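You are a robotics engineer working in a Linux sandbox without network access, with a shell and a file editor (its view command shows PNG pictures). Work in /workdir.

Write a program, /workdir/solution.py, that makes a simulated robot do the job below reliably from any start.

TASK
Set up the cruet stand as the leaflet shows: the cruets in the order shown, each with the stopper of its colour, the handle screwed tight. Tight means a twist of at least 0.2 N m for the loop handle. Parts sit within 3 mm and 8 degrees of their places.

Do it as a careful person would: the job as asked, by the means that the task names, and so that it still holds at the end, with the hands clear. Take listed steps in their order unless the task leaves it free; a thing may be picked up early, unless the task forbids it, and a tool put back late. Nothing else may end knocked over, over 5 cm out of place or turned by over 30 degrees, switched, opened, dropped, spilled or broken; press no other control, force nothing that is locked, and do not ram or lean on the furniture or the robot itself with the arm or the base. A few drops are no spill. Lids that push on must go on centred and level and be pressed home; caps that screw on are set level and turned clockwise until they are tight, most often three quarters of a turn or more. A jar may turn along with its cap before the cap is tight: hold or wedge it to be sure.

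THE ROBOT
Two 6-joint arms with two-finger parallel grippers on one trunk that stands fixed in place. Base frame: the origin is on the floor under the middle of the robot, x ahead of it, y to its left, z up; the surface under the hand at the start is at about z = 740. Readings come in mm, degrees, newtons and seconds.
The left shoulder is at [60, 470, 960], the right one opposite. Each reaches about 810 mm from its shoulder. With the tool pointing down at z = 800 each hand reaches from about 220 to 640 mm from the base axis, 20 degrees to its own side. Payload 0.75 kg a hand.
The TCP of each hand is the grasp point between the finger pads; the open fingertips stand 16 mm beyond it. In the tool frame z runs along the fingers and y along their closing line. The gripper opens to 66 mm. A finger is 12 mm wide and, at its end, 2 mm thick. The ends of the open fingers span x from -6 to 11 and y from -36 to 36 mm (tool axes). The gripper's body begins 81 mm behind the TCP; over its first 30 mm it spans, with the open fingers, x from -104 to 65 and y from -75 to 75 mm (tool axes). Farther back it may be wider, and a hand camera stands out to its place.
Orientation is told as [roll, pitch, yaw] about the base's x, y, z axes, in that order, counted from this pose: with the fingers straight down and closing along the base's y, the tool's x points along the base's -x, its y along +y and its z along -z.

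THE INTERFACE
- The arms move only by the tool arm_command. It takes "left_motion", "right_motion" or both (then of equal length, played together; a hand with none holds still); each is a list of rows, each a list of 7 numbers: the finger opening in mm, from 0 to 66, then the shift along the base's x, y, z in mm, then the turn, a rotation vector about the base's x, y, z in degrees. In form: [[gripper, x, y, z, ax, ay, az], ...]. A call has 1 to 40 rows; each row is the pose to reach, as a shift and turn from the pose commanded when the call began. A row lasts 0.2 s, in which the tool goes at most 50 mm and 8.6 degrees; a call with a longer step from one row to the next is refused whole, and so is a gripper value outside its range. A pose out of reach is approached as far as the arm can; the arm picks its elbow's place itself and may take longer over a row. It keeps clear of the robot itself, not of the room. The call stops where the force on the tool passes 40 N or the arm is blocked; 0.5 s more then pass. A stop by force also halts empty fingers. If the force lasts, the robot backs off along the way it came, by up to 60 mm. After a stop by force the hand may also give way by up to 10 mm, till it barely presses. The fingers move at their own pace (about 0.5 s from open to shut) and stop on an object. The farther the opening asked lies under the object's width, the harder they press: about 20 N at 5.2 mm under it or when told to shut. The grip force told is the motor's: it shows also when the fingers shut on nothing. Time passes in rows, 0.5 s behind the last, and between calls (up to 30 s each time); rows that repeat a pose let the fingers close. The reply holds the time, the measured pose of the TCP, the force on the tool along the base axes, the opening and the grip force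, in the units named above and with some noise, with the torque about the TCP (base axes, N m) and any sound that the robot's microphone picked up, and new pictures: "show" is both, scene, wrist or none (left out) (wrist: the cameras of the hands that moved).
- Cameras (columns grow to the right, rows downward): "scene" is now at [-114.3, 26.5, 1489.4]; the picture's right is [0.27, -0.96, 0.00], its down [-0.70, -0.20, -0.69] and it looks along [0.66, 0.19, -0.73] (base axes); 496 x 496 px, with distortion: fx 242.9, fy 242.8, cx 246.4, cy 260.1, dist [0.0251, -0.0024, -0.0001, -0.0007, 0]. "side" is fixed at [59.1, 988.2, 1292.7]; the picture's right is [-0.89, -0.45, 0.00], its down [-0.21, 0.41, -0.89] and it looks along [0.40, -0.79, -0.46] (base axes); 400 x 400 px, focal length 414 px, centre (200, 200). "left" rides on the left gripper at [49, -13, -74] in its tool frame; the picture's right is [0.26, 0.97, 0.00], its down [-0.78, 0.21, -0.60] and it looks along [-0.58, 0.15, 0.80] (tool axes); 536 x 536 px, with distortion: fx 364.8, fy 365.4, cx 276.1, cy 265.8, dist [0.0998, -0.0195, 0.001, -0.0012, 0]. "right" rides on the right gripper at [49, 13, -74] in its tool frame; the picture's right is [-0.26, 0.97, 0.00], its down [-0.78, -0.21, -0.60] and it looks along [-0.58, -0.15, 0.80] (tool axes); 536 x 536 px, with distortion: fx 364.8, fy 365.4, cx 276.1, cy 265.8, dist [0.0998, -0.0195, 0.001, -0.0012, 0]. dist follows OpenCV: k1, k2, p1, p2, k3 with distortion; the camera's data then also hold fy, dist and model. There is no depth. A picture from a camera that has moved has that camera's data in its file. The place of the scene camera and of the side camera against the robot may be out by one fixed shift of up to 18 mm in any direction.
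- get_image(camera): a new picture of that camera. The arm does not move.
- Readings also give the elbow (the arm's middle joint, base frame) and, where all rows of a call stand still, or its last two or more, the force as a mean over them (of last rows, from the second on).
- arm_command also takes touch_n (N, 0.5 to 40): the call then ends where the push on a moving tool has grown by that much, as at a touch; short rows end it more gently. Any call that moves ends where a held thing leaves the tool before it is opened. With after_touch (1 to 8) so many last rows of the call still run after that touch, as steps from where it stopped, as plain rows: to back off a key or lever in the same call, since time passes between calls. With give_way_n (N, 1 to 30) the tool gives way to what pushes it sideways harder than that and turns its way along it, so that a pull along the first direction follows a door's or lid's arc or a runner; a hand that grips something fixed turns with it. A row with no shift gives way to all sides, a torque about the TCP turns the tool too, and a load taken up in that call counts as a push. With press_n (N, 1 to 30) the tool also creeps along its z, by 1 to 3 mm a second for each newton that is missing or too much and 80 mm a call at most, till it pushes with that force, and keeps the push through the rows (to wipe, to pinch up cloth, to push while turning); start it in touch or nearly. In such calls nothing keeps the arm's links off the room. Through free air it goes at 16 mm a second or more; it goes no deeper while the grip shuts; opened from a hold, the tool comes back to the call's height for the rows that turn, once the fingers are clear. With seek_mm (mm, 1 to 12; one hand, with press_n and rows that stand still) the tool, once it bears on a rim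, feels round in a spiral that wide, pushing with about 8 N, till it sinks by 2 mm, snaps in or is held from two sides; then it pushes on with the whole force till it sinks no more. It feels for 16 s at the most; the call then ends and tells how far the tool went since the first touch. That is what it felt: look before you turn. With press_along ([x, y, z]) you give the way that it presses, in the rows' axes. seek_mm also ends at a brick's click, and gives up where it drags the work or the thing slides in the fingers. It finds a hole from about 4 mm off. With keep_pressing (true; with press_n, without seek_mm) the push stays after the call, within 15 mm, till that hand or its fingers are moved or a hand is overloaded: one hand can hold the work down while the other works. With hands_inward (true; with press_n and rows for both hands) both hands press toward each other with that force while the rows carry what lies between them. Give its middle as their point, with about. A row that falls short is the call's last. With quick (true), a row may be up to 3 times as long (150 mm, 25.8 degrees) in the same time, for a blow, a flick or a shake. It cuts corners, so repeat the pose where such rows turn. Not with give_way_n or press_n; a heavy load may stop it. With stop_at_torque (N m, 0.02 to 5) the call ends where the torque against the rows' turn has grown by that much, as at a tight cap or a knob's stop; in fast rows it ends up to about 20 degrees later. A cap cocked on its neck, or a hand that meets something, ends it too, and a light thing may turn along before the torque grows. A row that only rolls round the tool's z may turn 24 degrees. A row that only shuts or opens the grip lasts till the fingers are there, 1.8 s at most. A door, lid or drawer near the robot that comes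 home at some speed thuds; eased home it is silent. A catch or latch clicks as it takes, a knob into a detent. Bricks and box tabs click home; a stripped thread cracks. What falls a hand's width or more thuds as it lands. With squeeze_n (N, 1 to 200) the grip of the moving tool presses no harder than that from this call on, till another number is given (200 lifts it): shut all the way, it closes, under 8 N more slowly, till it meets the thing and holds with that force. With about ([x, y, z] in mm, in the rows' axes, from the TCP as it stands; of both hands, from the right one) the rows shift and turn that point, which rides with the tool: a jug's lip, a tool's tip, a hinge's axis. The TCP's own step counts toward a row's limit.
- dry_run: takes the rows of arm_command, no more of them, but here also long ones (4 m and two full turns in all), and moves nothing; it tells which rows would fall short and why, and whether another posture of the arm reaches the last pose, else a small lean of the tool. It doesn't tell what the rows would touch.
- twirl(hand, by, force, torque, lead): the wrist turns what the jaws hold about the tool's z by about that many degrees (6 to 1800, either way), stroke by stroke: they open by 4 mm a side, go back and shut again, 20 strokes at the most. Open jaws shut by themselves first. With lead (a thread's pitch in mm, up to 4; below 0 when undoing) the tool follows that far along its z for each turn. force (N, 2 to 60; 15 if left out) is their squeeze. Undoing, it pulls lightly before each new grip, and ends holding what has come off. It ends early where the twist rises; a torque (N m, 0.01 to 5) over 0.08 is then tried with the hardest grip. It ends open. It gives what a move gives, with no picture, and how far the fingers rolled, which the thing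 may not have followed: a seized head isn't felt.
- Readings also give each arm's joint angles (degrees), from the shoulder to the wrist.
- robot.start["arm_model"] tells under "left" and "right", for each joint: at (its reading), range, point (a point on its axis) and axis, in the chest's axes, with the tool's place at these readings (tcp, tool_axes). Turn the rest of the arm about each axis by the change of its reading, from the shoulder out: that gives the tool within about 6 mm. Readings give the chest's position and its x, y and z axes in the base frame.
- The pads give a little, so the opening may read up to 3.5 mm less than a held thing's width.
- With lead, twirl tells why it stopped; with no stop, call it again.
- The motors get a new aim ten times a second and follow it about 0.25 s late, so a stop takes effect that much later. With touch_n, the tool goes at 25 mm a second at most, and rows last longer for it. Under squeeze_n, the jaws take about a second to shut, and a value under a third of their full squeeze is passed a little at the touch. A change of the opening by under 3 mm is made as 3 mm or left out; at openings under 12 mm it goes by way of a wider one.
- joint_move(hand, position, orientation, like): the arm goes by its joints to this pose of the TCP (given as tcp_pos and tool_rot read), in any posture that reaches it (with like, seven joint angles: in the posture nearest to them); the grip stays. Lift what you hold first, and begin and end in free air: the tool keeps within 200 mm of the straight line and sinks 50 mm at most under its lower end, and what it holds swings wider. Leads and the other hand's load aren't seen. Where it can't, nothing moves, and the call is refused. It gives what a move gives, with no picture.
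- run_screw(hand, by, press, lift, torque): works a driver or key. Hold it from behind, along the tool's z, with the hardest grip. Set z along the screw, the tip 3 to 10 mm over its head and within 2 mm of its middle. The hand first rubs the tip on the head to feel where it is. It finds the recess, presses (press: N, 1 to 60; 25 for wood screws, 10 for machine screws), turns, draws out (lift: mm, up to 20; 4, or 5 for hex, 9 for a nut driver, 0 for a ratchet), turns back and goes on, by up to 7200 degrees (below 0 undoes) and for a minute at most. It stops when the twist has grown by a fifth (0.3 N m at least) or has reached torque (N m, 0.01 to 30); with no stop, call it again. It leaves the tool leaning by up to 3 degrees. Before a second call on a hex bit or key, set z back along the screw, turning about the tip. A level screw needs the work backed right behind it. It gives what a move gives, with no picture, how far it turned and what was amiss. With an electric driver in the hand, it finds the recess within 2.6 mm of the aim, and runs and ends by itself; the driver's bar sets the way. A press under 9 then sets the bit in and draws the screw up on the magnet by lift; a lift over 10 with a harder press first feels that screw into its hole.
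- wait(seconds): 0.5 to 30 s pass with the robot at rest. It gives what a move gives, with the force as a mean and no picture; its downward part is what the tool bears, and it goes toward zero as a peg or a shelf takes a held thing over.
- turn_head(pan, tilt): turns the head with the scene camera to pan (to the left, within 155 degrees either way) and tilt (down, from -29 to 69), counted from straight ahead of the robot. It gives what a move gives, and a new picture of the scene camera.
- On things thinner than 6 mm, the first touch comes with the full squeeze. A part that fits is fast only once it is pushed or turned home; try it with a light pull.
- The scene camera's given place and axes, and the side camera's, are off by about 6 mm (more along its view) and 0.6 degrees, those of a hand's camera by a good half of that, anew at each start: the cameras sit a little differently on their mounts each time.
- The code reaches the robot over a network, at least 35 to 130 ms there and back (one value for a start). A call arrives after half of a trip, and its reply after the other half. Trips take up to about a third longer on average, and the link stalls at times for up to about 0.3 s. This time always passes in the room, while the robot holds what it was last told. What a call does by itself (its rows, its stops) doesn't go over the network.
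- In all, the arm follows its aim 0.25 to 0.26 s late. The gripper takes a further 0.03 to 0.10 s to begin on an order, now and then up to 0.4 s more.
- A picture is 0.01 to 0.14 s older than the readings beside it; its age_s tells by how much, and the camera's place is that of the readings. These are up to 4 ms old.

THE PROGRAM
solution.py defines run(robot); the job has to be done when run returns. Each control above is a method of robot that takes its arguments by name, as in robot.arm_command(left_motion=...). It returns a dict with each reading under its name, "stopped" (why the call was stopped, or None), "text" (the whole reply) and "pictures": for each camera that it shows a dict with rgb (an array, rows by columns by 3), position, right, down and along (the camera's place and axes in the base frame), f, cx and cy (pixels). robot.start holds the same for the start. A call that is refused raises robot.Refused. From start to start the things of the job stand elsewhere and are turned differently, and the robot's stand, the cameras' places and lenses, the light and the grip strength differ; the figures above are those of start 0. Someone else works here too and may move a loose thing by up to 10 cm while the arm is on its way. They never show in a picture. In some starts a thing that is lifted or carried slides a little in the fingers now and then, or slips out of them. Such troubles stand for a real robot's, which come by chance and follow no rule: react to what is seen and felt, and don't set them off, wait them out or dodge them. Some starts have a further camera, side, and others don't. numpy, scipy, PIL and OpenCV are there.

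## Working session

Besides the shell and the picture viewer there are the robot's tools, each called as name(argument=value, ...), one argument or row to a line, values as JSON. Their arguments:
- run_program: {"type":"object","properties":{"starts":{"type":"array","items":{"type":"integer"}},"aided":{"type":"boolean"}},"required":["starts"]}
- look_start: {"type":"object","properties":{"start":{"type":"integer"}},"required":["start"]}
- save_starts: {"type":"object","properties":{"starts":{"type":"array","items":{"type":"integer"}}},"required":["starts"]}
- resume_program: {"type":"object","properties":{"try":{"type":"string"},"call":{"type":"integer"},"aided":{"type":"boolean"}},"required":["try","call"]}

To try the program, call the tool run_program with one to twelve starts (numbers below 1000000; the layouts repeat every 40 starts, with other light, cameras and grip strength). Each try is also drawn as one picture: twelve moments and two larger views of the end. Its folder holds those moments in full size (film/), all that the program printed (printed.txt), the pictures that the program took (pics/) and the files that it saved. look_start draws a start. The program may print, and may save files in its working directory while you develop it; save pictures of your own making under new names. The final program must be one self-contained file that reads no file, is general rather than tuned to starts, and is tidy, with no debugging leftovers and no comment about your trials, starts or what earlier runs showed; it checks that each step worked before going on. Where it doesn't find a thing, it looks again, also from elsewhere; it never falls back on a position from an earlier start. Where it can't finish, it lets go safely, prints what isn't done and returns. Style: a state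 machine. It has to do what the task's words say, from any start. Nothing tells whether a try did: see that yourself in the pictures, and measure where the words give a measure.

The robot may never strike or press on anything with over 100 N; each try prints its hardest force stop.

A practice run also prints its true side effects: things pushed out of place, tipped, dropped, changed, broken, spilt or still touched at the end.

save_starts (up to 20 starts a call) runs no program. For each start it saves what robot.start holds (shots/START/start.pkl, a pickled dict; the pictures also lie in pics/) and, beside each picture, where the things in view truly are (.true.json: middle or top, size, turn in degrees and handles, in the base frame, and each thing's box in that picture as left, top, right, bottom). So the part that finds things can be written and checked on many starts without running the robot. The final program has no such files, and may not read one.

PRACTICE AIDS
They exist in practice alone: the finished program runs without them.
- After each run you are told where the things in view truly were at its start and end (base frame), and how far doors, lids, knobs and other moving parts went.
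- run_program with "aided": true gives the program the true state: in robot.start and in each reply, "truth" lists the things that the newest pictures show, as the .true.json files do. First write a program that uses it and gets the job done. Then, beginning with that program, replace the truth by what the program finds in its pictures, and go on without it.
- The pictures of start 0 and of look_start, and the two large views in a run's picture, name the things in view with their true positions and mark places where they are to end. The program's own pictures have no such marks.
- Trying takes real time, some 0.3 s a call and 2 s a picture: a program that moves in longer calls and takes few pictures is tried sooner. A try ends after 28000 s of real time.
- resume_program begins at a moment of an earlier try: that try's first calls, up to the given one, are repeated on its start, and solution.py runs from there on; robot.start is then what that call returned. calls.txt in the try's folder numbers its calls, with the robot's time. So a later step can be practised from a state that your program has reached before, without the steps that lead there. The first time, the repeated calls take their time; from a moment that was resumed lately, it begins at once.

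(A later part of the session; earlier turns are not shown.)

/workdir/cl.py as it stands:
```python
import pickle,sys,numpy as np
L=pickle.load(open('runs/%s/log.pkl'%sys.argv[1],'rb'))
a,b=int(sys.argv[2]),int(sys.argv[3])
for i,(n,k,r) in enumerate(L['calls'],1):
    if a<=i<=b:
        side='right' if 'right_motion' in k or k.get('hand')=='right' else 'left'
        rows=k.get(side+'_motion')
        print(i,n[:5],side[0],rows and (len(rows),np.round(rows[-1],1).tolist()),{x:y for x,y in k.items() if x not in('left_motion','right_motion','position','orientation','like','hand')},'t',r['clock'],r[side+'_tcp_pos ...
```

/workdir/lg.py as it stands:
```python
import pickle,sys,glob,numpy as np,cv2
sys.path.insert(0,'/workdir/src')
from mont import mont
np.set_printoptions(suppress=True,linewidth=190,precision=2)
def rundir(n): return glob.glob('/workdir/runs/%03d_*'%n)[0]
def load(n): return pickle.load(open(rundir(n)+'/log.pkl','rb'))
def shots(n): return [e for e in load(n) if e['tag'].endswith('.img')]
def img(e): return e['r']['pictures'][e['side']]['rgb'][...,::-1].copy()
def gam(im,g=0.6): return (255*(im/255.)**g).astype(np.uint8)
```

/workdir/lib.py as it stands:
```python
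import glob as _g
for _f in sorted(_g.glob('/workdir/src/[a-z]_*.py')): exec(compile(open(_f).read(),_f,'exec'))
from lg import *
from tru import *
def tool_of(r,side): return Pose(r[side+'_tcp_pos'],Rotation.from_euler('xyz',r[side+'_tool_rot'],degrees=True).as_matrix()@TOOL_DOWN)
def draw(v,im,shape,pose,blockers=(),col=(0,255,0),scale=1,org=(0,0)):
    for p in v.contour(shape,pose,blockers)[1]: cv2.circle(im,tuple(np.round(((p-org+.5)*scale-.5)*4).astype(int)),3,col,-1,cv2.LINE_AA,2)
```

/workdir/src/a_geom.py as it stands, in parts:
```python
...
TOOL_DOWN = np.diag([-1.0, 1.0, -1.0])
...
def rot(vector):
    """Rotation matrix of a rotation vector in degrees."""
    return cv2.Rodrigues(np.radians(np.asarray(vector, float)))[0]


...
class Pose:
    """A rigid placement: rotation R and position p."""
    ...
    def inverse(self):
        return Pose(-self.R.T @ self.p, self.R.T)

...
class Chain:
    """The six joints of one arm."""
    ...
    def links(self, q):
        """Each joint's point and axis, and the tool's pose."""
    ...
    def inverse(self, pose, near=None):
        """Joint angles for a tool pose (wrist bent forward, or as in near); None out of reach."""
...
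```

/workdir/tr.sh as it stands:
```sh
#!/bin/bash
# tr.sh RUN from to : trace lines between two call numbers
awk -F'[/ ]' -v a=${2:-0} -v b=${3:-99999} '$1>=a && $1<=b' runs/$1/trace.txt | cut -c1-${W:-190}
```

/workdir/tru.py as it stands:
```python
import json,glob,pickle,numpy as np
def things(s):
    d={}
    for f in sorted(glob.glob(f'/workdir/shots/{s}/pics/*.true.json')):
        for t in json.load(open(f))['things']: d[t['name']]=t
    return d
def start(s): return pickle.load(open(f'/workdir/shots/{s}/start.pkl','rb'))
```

```bash
cd /workdir && W=170; export W; ./tr.sh 022_start5 558 790
```

```text
558/140    after T[497, 246] y-44 t0 z740 [494.1 244.7 790.1] False stand T[426, 109] y2 t0 z740 ([426.2 109.7 740.2] 2.91)
558/140 == MOVE handle left 0 0 cost 0.99 from [494.1 244.7 790.1]  to None None T[497, 246] y-44 t0 z740
571/143 -- grip T[497, 246] y-44 t0 z740
571/143    grip handle [ 0.2 -0.3  0.7] [ 0.2 -0.4 -0.5]
574/144    held handle 0.43 0.78 [ 0.1 -0.8  1.2 -0.5  0.1  0.2]
575/144 -- carry T[493, 245] y-45 t1 z843
576/144 -- insert T[428, 111] y24 t1 z908
578/145    held handle 0.48 0.76 [-0.1  0.2  1.6 -0.   0.8 -0.9]
580/146    held handle 0.52 0.75 [ 0.1  0.1 -0.5 -0.1 -0.   0.2]
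588/146    entry handle [ 0.4 -0.7 17.1]
592/146    down handle 11.26
594/146    pressed handle 11.04
596/146    sought handle 2.64
597/147    held handle 0.23 0.64 [  6.1   3.7   1.1   6.5 -13.4  -1.2]
597/147    in handle [26.8 -0.   5.9] 16.19
597/147 !! SETBACK the handle did not go home
597/147    after T[428, 106] y25 t5 z807 None False stand T[426, 109] y2 t0 z740 ([426.  110.  740.2] 3.03)
597/147 -- recover T[428, 106] y25 t5 z807
601/148    held handle 0.27 0.42 [  5.3   2.9   3.6   7.  -14.3  -0.5]
601/148 -- carry T[428, 106] y25 t5 z873
602/148 -- insert T[414, 102] y49 t33 z909
604/149    held handle 0.31 0.41 [-0.1 -0.1 -0.1 -0.9 -0.1 -0. ]
604/149    missed green stopper (0.25 1.00 False [-1.8 -1.4  4.9  0.1 -0.3  0.5])
606/150    held handle 0.28 0.44 [-0.7 -0.7  1.5  0.3 -0.2 -0.9]
606/150    missed green stopper (0.13 0.98 False [-1.1 -0.2  1.1  0.   0.1 -0.1])
617/150    entry handle [ 0.4 -0.  17.9]
618/150    down handle -1.48
620/150    pressed handle -5.70
621/151    held handle 0.26 0.38 [ 2.3  3.7 -0.5  6.8 -5.1 -0.8]
621/151    missed yellow stopper (0.66 1.00 True [-15.1  -7.5  -0.6   0.4   0.3  -7.4])
621/151    missed green stopper (0.16 0.75 False [-1.2  0.3 -0.9 -0.1  0.3 -0.2])
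621/151    in handle [31.4 12.4 -5.8] 8.34
621/151 !! SETBACK the handle did not go home
621/151    after T[429, 103] y55 t42 z804 None False stand T[426, 109] y2 t0 z740 ([417.9 112.3 740.2] 15.99)
621/151 -- recover T[429, 103] y55 t42 z804
625/152    held handle 0.29 0.39 [-0.1  0.6 -1.2  0.9 -0.6  0.5]
625/152    missed green stopper (0.13 0.87 False [ 1.5  1.9 -2.2  0.2  0.3 -1.4])
625/152 -- carry T[431, 105] y55 t41 z867
626/152 -- insert T[412, 96] y51 t51 z921
628/153    held handle 0.35 0.37 [ 2.6  2.6  2.4  6.1 -4.4 -0.5]
630/154    held handle 0.40 0.37 [ 0.1  0.3 -0.4  0.3 -0.2 -0.4]
640/154    entry handle [-0.9 -0.6 15.8]
642/154    down handle 16.50
644/154    pressed handle 15.65
646/154    sought handle 10.08
647/155    held handle 0.37 0.45 [ 2.9  3.7 -0.6  6.4 -5.6  1.4]
647/155    in handle [13.1  6.5 10. ] 7.65
647/155 !! SETBACK the handle did not go home
647/155    after T[410, 94] y53 t81 z857 None False stand T[425, 109] y2 t0 z740 ([425.1 108.5 740.2] 3.64)
647/155 -- recover T[410, 94] y53 t81 z857
651/156    held handle 0.39 0.44 [ 0.1 -0.1  0.5 -0.4  0.5 -0.5]
651/156 -- carry T[412, 96] y56 t81 z923
652/156 -- set_down T[337, 301] y57 t88 z895
654/157    held handle 0.28 0.42 [-11.6  -1.1  -2.1  -1.1  24.4   2.4]
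661/158    missed handle (0.04 1.00 False [-0.6  1.8 -0.2  0.5  0.3 -2.3])
661/158    find handle (0.72 [286.8 274.  753.8] True)
662/158    after T[335, 275] y91 t96 z729 [335.7 274.4 748.1] False stand T[425, 109] y2 t0 z740 ([424.8 108.6 740.2] 3.78)
662/158 == MOVE handle left 52 0 cost 7.84 from [335.7 274.4 748.1] lying to [492. 248. 740.] False T[335, 275] y91 t96 z729
671/161 -- grip T[335, 275] y91 t96 z729
671/161    grip handle [ 0.8  0.9 -0.2] [-0.  -0.6  0. ]
674/162    held handle 0.52 0.64 [ 0.2 -0.1  1.2  0.4 -1.6 -0.8]
675/162 -- carry T[334, 277] y90 t96 z831
676/162 -- set_down T[493, 248] y-45 t1 z841
678/163    held handle 0.54 0.64 [-0.2 -0.4  0.2  1.7 -0.9 -0.1]
685/164    missed blue cruet (0.37 0.75 False [ 0.3  1.1 -0.3  0.  -0.2  0.4])
686/164    after T[494, 247] y-43 t0 z740 [491.1 246.9 790.1] False stand T[425, 109] y2 t0 z740 ([424.8 109.2 740.2] 2.74)
686/164 == MOVE handle left 0 0 cost 1.07 from [491.1 246.9 790.1]  to None None T[494, 247] y-43 t0 z740
703/167 -- grip T[494, 247] y-43 t0 z740
703/167    grip handle [0.2 0.3 0.7] [-0.  -0.5  0.6]
706/168    held handle 0.44 0.78 [ 0.2 -0.7  0.3 -0.3  0.3  1.1]
707/168 -- carry T[492, 249] y-43 t1 z843
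708/168 -- insert T[427, 110] y25 t0 z907
710/169    held handle 0.47 0.76 [ 0.4  0.2 -0.  -0.3  0.7 -0.5]
712/170    held handle 0.50 0.77 [ 0.1  0.2 -0.5 -0.1 -0.1  0.4]
717/170    entry handle [-0.4 -0.4 18.6]
719/170    down handle 3.47
721/170    pressed handle 3.25
722/171    held handle 0.44 0.75 [-0.9  0.1  0.1  0.3  1.2  0.2]
722/171    in handle [ 0.  -0.5  3.1] 0.92
722/171    after T[425, 109] y25 t0 z807 None True stand T[425, 109] y2 t0 z740 ([423.2 111.6 740.2] 2.45)
722/171 -- screw T[425, 109] y25 t0 z807
723/171    stroke 170.10 False -0.05 3.80 [425.2 109.  892.5]
723/171 -- regrip T[425, 109] y-146 t0 z807
727/172 -- grip T[425, 109] y-146 t0 z807
727/172    grip handle [-0.5 -0.4 -0.8] [ 0.1 -0.   0. ]
728/172 -- screw T[425, 109] y-145 t0 z807
729/172    stroke 349.48 False -0.06 3.10 [424.8 108.8 890.3]
729/172 -- regrip T[425, 109] y35 t0 z806
734/173 -- grip T[425, 109] y35 t0 z806
734/173    grip handle [ 0.1 -0.4  1.7] [-0.  -0.1  0. ]
735/173 -- screw T[425, 109] y35 t0 z806
736/173    stroke 529.43 False -0.03 4.00 [424.7 109.2 893.2]
736/173 -- regrip T[425, 109] y-145 t0 z806
741/174 -- grip T[425, 109] y-145 t0 z806
741/174    grip handle [ 0.5  0.6 -0.1] [-0.1  0.1 -0.2]
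742/174 -- screw T[425, 109] y-144 t0 z806
743/174    stroke 709.22 False 0.02 3.60 [425.2 109.  890.3]
743/174 -- regrip T[426, 109] y36 t0 z805
748/175 -- grip T[426, 109] y36 t0 z805
748/175    grip handle [ 0.4 -0.1  1.4] [-0.3 -0.  -0.1]
749/175 -- screw T[425, 109] y35 t0 z805
750/175    stroke 889.40 False -0.03 4.00 [424.3 108.8 892.5]
750/175 -- regrip T[425, 109] y-144 t0 z805
755/176 -- grip T[425, 109] y-144 t0 z805
755/176    grip handle [ 0.6  0.4 -0.4] [-0.1  0.  -0.2]
756/176 -- screw T[425, 109] y-145 t0 z805
757/176    stroke 1069.16 False 0.00 3.10 [423.6 111.  888.9]
757/176 -- regrip T[425, 111] y36 t0 z805
762/177 -- grip T[425, 111] y35 t0 z805
762/177    grip handle [-0.5 -0.8  0.7] [0.1 0.2 0.1]
763/177 -- screw T[425, 111] y35 t0 z805
764/177    stroke 1249.06 False 0.03 3.60 [423.7 112.3 889.4]
764/177 -- regrip T[424, 112] y-144 t0 z804
768/178 -- grip T[424, 112] y-144 t0 z804
768/178    grip handle [-0.3  0.1 -2.1] [ 0.3  0.6 -0.3]
769/178 -- screw T[424, 112] y-145 t0 z804
771/178    stroke 1283.14 True -0.02 3.10 [425.6 112.3 887.4]
771/178 -- tighten T[424, 112] y-179 t0 z804
772/178    tighten 1285.39 0.34 3.10
773/178    tighten 1288.14 0.41 3.10
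775/179    held handle 0.49 0.75 [ 0.1 -0.3  0.6 -0.3 -0.7  0.6]
775/179    tight [-0.7 -0.6  0.9] 0.07
781/180    after T[424, 112] y177 t0 z804 [425.1 112.4 853.8] True stand T[424, 112] y-4 t0 z740 ([425.5 112.8 740.2] -2.47)
781/180 -- inspect T[424, 112] y177 t0 z804
785/182    inspect blue cruet (True True) [0.4 0.1 0.5] 0.03
785/182    inspect yellow cruet (True True) [ 0.4 -0.1  0.6] 0.06
785/182    inspect green cruet (True None) [0.2 0.4 0.5] 0.27
785/182    inspect pink cruet (None True) [-0.1 -0.1  0.1] 0.09
785/182    inspect blue stopper (True True) [-0.5  0.3 -0.2] 0.29
785/182    inspect yellow stopper (True True) [-0.3 -0.3 -0.4] 0.21
785/182    inspect green stopper (True True) [-0.7  0.5 -0.5] 0.12
785/182    inspect pink stopper (None True) [-0.2 -0.  -0.2] 0.26
785/182 -- finish T[424, 112] y177 t0 z804
```

```bash
cd /workdir && python3 vw.py 022_start5 580 606 460 && python3 cl.py 022_start5 581 597 | cut -c1-230; python3 cl.py 022_start5 127 137 | cut -c1-230
```

```text
581 arm_c l (2, [0.0, 4.3, 0.6, 3.0, -0.4, -0.4, 0.4]) {} t 963.7 [425.7, 105.7, 910.4] F [-7.6, 6.9, -1.0] M [0.06, 0.1, -0.02] w 3.4 30.6 q6 71.0  
582 arm_c l (2, [0.0, 1.0, -0.1, 0.9, -0.1, -0.1, 0.1]) {} t 964.7 [426.6, 105.9, 911.0] F [-7.0, 7.6, -1.3] M [-0.08, -0.01, 0.0] w 3.4 31.0 q6 71.0  
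583 arm_c l (3, [0.0, -4.4, 0.2, -8.4, 0.6, 0.3, -0.9]) {} t 966.0 [427.1, 105.3, 908.2] F [1.5, -0.4, 2.1] M [0.11, 0.16, 0.0] w 3.4 31.6 q6 70.7  
584 arm_c l (2, [0.0, -0.2, 1.0, -3.0, 0.3, 0.3, 0.1]) {} t 967.0 [425.5, 106.6, 903.4] F [1.4, -1.1, 2.3] M [0.15, 0.17, 0.04] w 3.4 31.4 q6 70.7  
585 arm_c l (2, [0.0, 2.3, -3.2, 4.4, -0.6, -0.6, -0.1]) {} t 968.1 [427.5, 104.4, 905.5] F [-8.0, 8.4, -2.1] M [-0.19, -0.13, 0.02] w 3.4 31.2 q6 70.6  
586 arm_c l (2, [0.0, -3.4, 3.5, -5.5, 0.8, 0.7, -0.0]) {} t 969.2 [424.7, 107.0, 901.4] F [2.0, -2.5, 2.8] M [0.15, 0.07, 0.01] w 3.4 31.1 q6 70.6  
587 arm_c l (2, [0.0, 4.4, -4.1, 28.6, -2.5, -2.5, 0.0]) {} t 970.2 [427.3, 104.5, 905.9] F [3.2, -4.0, -3.5] M [0.08, 0.02, 0.01] w 3.4 31.3 q6 70.6  
588 arm_c l (2, [0.0, -3.3, 2.7, -5.3, 0.7, 0.7, -0.1]) {} t 971.3 [426.3, 105.2, 906.0] F [7.8, -8.3, -1.6] M [-0.05, -0.14, -0.01] w 3.4 31.0 q6 70.6  
589 arm_c l (9, [0.0, 0.1, 2.5, -41.1, 1.3, 2.0, 0.9]) {'touch_n': 10} t 973.5 [422.9, 107.8, 901.4] F [-5.8, 5.5, -3.1] M [-0.15, -0.15, -0.01] w 3.4 30.8 q6 70.8 stopped in row 4 (left hand): the force  
590 joint l None {} t 974.3 [422.5, 107.5, 901.0] F [-0.9, 0.4, 6.5] M [-0.04, 0.05, 0.05] w 3.4 31.0 q6 70.8  
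591 arm_c l (8, [0.0, 5.4, -1.3, -14.1, -0.6, -0.9, 0.3]) {'touch_n': 14} t 977.0 [428.4, 102.0, 900.2] F [-1.2, 1.0, 1.5] M [-0.13, -0.07, -0.03] w 3.1 31.1 q6 71.0 stopped in row 8 (left hand): the force  
592 joint l None {} t 977.9 [428.4, 102.0, 900.2] F [-0.1, 0.7, 6.2] M [-0.05, 0.03, 0.04] w 3.1 30.8 q6 71.0  
593 arm_c l (8, [0.0, 1.9, -1.9, 13.2, -1.2, -1.1, 0.0]) {'press_n': 8, 'press_along': [0, 0, -1]} t 980.1 [429.8, 100.6, 900.0] F [3.1, -3.4, 10.0] M [0.31, 0.32, 0.02] w 3.1 30.8 q6 71.0  
594 joint l None {} t 981.0 [429.8, 100.5, 900.0] F [-2.6, 3.5, 7.6] M [-0.06, -0.06, -0.04] w 3.1 31.2 q6 71.0  
595 arm_c l (4, [0.0, 1.9, -2.0, 13.3, -1.3, -1.2, 0.0]) {'press_n': 8, 'seek_mm': 3, 'press_along': [0, 0, -1]} t 985.5 [431.9, 99.8, 891.6] F [4.7, -3.1, 7.6] M [0.34, 0.35, -0.02] w 3.1 31.1 q6 71.1 stopped in row 4 (left hand)
596 joint l None {} t 986.4 [431.9, 99.9, 891.6] F [-0.3, 2.0, 7.3] M [-0.08, -0.02, -0.02] w 3.1 31.0 q6 71.1  
597 arm_c l (1, [0.0, 2.1, -2.0, 13.4, -1.2, -1.1, 0.0]) {'show': 'wrist'} t 987.2 [431.8, 100.0, 891.7] F [-3.5, 2.9, -1.6] M [-0.18, -0.09, -0.03] w 3.1 31.0 q6 71.1  
127 arm_c l (3, [0.0, -1.5, -2.1, -5.6, 0.4, -0.2, -1.0]) {} t 228.6 [425.5, 106.2, 840.9] F [-0.6, 2.1, 1.1] M [0.09, 0.11, 0.0] w 23.1 30.6 q6 -54.3  
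128 arm_c l (2, [0.0, 2.3, -2.8, 3.4, -0.4, -0.5, -0.1]) {} t 229.6 [425.7, 105.2, 841.1] F [-6.4, 6.3, -0.1] M [-0.04, 0.03, 0.03] w 23.1 30.9 q6 -54.4  
129 arm_c l (19, [0.0, -3.6, 2.1, -49.2, 0.3, 0.7, 0.1]) {'touch_n': 10} t 232.4 [425.7, 103.9, 820.7] F [-1.3, 1.5, -0.1] M [-0.13, -0.12, 0.05] w 23.1 31.3 q6 -55.0 stopped in row 10 (left hand): the force 
130 joint l None {} t 233.2 [425.7, 103.9, 820.6] F [-1.2, 2.8, 8.5] M [-0.08, -0.06, 0.06] w 23.1 30.9 q6 -55.0  
131 arm_c l (11, [0.0, 1.1, 1.6, -23.4, -0.4, 0.2, 0.3]) {'touch_n': 14} t 235.2 [424.4, 104.7, 820.1] F [-4.1, 2.9, -1.2] M [-0.19, -0.14, 0.05] w 23.1 31.7 q6 -55.3 stopped in row 6 (left hand): the force  
132 joint l None {} t 236.0 [424.4, 104.7, 820.1] F [1.7, 0.9, 5.7] M [0.02, 0.1, 0.0] w 23.1 30.9 q6 -55.4  
133 arm_c l (8, [0.0, 3.7, -3.2, 12.7, -1.0, -1.2, -0.1]) {'press_n': 8, 'press_along': [0, 0, -1]} t 238.3 [426.1, 102.9, 820.0] F [-4.8, 5.6, 13.1] M [0.04, 0.18, -0.04] w 23.1 30.3 q6 -55.7  
134 joint l None {} t 239.1 [426.0, 103.0, 820.0] F [-2.0, 2.3, 9.0] M [-0.07, 0.0, -0.02] w 23.1 31.2 q6 -55.7  
135 arm_c l (4, [0.0, 3.6, -3.1, 12.8, -1.0, -1.1, 0.0]) {'press_n': 8, 'seek_mm': 3, 'press_along': [0, 0, -1]} t 246.9 [425.2, 104.7, 809.8] F [-2.6, 2.4, 1.4] M [-0.19, -0.1, 0.02] w 23.1 30.8 q6 -57.6 stopped in row 4 (left ha
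136 joint l None {} t 247.7 [425.2, 104.8, 809.7] F [-0.2, -0.5, 5.5] M [-0.04, 0.04, -0.06] w 23.1 30.6 q6 -57.6  
137 arm_c l (1, [0.0, 3.9, -3.2, 12.6, -1.0, -1.2, 0.0]) {'show': 'wrist'} t 248.6 [425.1, 104.8, 809.7] F [-2.8, 1.9, -0.9] M [-0.2, -0.16, 0.07] w 23.1 30.9 q6 -57.6  
```

View /workdir/v/a.jpg

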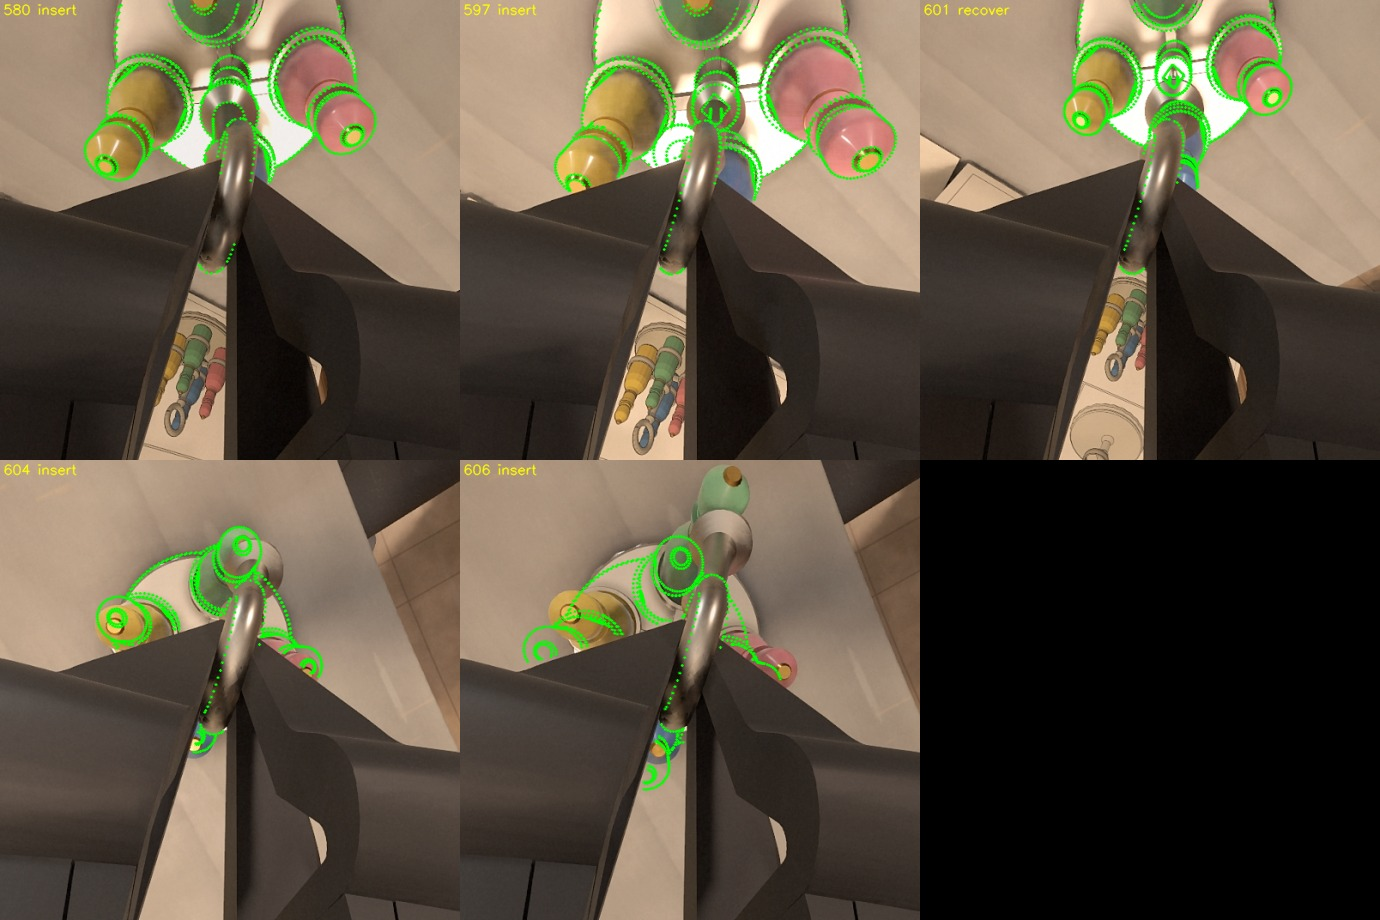

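```bash
cd /workdir && cat > fr4.py <<'E'
from lib import *
import sys
def seq(run):
  G=pickle.load(open('/workdir/runs/%s/log.pkl'%run,'rb')); cmd={}; out=[]
  for i,(n,k,r) in enumerate(G['calls'],1):
    side='right' if 'right_motion' in k or k.get('hand')=='right' else 'left'; ch=Chain(side); q=np.array(r[side+'_joint angles'])[[0,1,3,4,5,6]]
    if n=='joint_move': cmd[side]=Pose(k['position'],Rotation.from_euler('xyz',k['orientation'],degrees=True).as_matrix()@TOOL_DOWN); rows=[]
    else: rows=k[side+'_motion']; P=cmd[side]; cmd[side]=Pose(P.p+rows[-1][1:4],rot(rows[-1][4:])@P.R)
    c=ch.inverse(cmd[side],q); pts,ax,T=ch.links(q)
    tau=-(np.cross(ax,T.p-pts)@r[side+'_force']/1000+ax@r[side+'_moment'])
    out.append((i,side,len(rows),q,None if c is None or r['stopped'] or 'press_n' in k else c-q,tau))
  return out
if __name__=='__main__':
  for i,side,n,q,e,tau in seq(sys.argv[1]):
    if int(sys.argv[2])<=i<=int(sys.argv[3]): print(i,side[0],n,'q',q[[1,2,4]],'err',e is not None and e[[0,1,2,4]],'tau',tau[[0,1,2,4]])
E
python3 fr4.py 022_start4 325 346; python3 fr4.py 022_start6 156 174
```

```text
325 l 27 q [58.9 33.8 61.2] err [ 0.17 -2.43  2.19 -1.64] tau [ 0.87 -1.82 -3.47 -3.09]
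326 l 1 q [59.4 33.  60.8] err [ 0.17 -1.88  1.39 -1.06] tau [ 0.01  0.51 -0.45 -0.9 ]
327 l 5 q [59.8 42.2 50.9] err [ 0.24 -1.14  0.65 -0.65] tau [-0.25  2.13  1.88  0.85]
328 l 1 q [59.8 42.3 50.8] err [ 0.24 -1.14  0.55 -0.55] tau [-0.59  1.41  1.14  0.42]
329 l 4 q [61.8 41.8 50.4] err [ 0.42 -1.81  1.25 -1.23] tau [ 0.44  0.81  0.08 -0.4 ]
330 l 2 q [61.8 41.7 49.9] err [ 0.34 -1.42  0.35 -0.73] tau [ 0.48 -1.22 -2.89 -2.43]
331 l 2 q [62.2 41.6 50.1] err [ 0.43 -1.79  1.24 -0.93] tau [-0.14  0.18 -0.57 -0.59]
332 l 2 q [61.3 42.3 49.7] err [ 0.4  -4.01  0.92 -0.53] tau [-0.54  0.28  2.97  2.72]
333 l 8 q [64.7 42.  48.1] err [ 0.38 -2.    1.45 -1.64] tau [ 0.28 -0.81 -2.84 -2.52]
334 l 2 q [64.6 39.5 48.3] err [ 0.14 -4.65  2.8  -1.84] tau [ 0.41 -2.89 -2.11 -0.79]
335 l 2 q [64.6 39.5 48.3] err [ 0.07 -4.56  2.97 -1.61] tau [0.25 0.67 2.93 2.64]
336 l 2 q [64.5 40.2 48.2] err [ 0.01 -4.53  2.44 -1.51] tau [-0.71 -1.8  -0.61  0.28]
337 l 2 q [64.5 40.1 48.4] err [ 0.12 -4.45  2.43 -1.7 ] tau [-0.34 -2.89 -2.31 -0.99]
338 l 2 q [64.5 40.1 48.4] err [ 0.27 -4.5   2.52 -1.7 ] tau [ 0.2  -0.97  0.49  0.96]
339 l 1 q [64.4 40.2 48.1] err [ 0.27 -4.25  1.41 -1.4 ] tau [ 0.14 -0.9   0.22  0.51]
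340 l 2 q [64.  41.2 47.7] err [ 0.27 -4.08  1.55 -1.  ] tau [-1.    0.82  3.29  2.87]
341 l 2 q [63.6 42.8 47. ] err [ 0.48 -3.71  0.46 -0.3 ] tau [-0.43  0.13  3.    2.74]
342 l 3 q [63.5 42.5 47.5] err [ 0.28 -3.61  0.76 -0.8 ] tau [ 0.14 -0.22 -0.67 -0.45]
343 l 4 q [60.4 41.7 51.8] err [ 0.28 -3.89  0.18 -0.16] tau [-0.43 -1.78  0.35  1.24]
344 l 1 q [60.3 41.7 51.8] err [ 0.28 -3.79  0.18 -0.16] tau [ 0.37 -1.42  0.58  1.3 ]
345 l 6 q [57.  35.4 61.8] err [ 0.38 -3.87 -0.06 -0.19] tau [ 0.32 -2.62 -1.27 -0.  ]
346 l 14 q [26.8 73.6 59.9] err [-0.01 -3.43  0.91 -0.4 ] tau [ 0.19 -0.08  2.58  2.01]
156 l 3 q [51.8 50.6 48. ] err [ 0.22 -3.25  0.44 -0.7 ] tau [-0.3   0.23  2.84  2.29]
157 l 2 q [51.7 50.3 48. ] err [ 0.16 -3.15  0.01 -0.7 ] tau [-0.2  -2.8  -1.75 -0.51]
158 l 2 q [52.6 50.3 47.7] err [ 0.   -0.52 -0.09 -0.4 ] tau [ 0.15  0.72 -0.02 -0.43]
159 l 2 q [52.8 50.9 47.6] err [-0.22 -0.72  0.08 -0.3 ] tau [-0.31  0.67 -0.25 -0.46]
160 l 2 q [52.2 50.5 47.5] err [ 0.06 -3.29 -0.5  -0.2 ] tau [ 0.17 -2.4  -1.39 -0.39]
161 l 9 q [54.4 52.  44.4] err [-0.22 -0.39 -0.28 -0.02] tau [0.04 1.73 1.34 0.42]
162 l 2 q [54.4 51.1 44.8] err [-0.05 -3.22 -0.2  -0.42] tau [-0.31 -2.68 -1.8  -0.49]
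163 l 2 q [55.1 51.6 44.9] err [-0.15 -1.05  0.39 -0.52] tau [-0.11  0.14 -1.21 -1.04]
164 l 2 q [53.9 51.6 44.7] err [-0.21 -3.15 -0.43 -0.32] tau [-0.24 -1.15  0.94  1.16]
165 l 2 q [54.1 52.9 44.3] err [-0.   -0.01 -1.06  0.08] tau [0.71 1.74 1.33 0.42]
166 l 2 q [54.6 51.5 44.5] err [ 0.07 -0.29 -1.08 -0.12] tau [-0.17 -0.37 -1.88 -1.54]
167 l 1 q [54.6 51.5 44.5] err [ 0.07 -0.29 -1.08 -0.12] tau [-0.13  0.34 -1.1  -1.14]
168 l 2 q [54.8 51.5 44.5] err [-0.22 -0.49 -0.12 -0.12] tau [0.37 1.8  1.29 0.45]
169 l 2 q [54.2 51.7 44.9] err [-0.26 -3.17  0.19 -0.52] tau [-0.29 -0.39  1.89  1.73]
170 l 2 q [54.8 51.4 44.8] err [-0.17 -0.73 -0.25 -0.42] tau [ 0.15 -1.22 -3.15 -2.32]
171 l 2 q [54.2 51.5 45. ] err [-0.06 -3.27  0.56 -0.62] tau [0.3  0.46 3.07 2.43]
172 l 2 q [54.2 52.7 44.3] err [-0.21 -0.26 -0.61  0.08] tau [0.61 1.7  1.54 0.6 ]
173 l 3 q [54.2 52.9 44.2] err [-0.11 -0.26 -0.81  0.18] tau [-0.51  0.83  0.58  0.18]
174 l 3 q [54.4 52.7 44.6] err [-0.11 -0.46 -0.61 -0.22] tau [ 0.17 -0.38 -1.88 -1.36]
```

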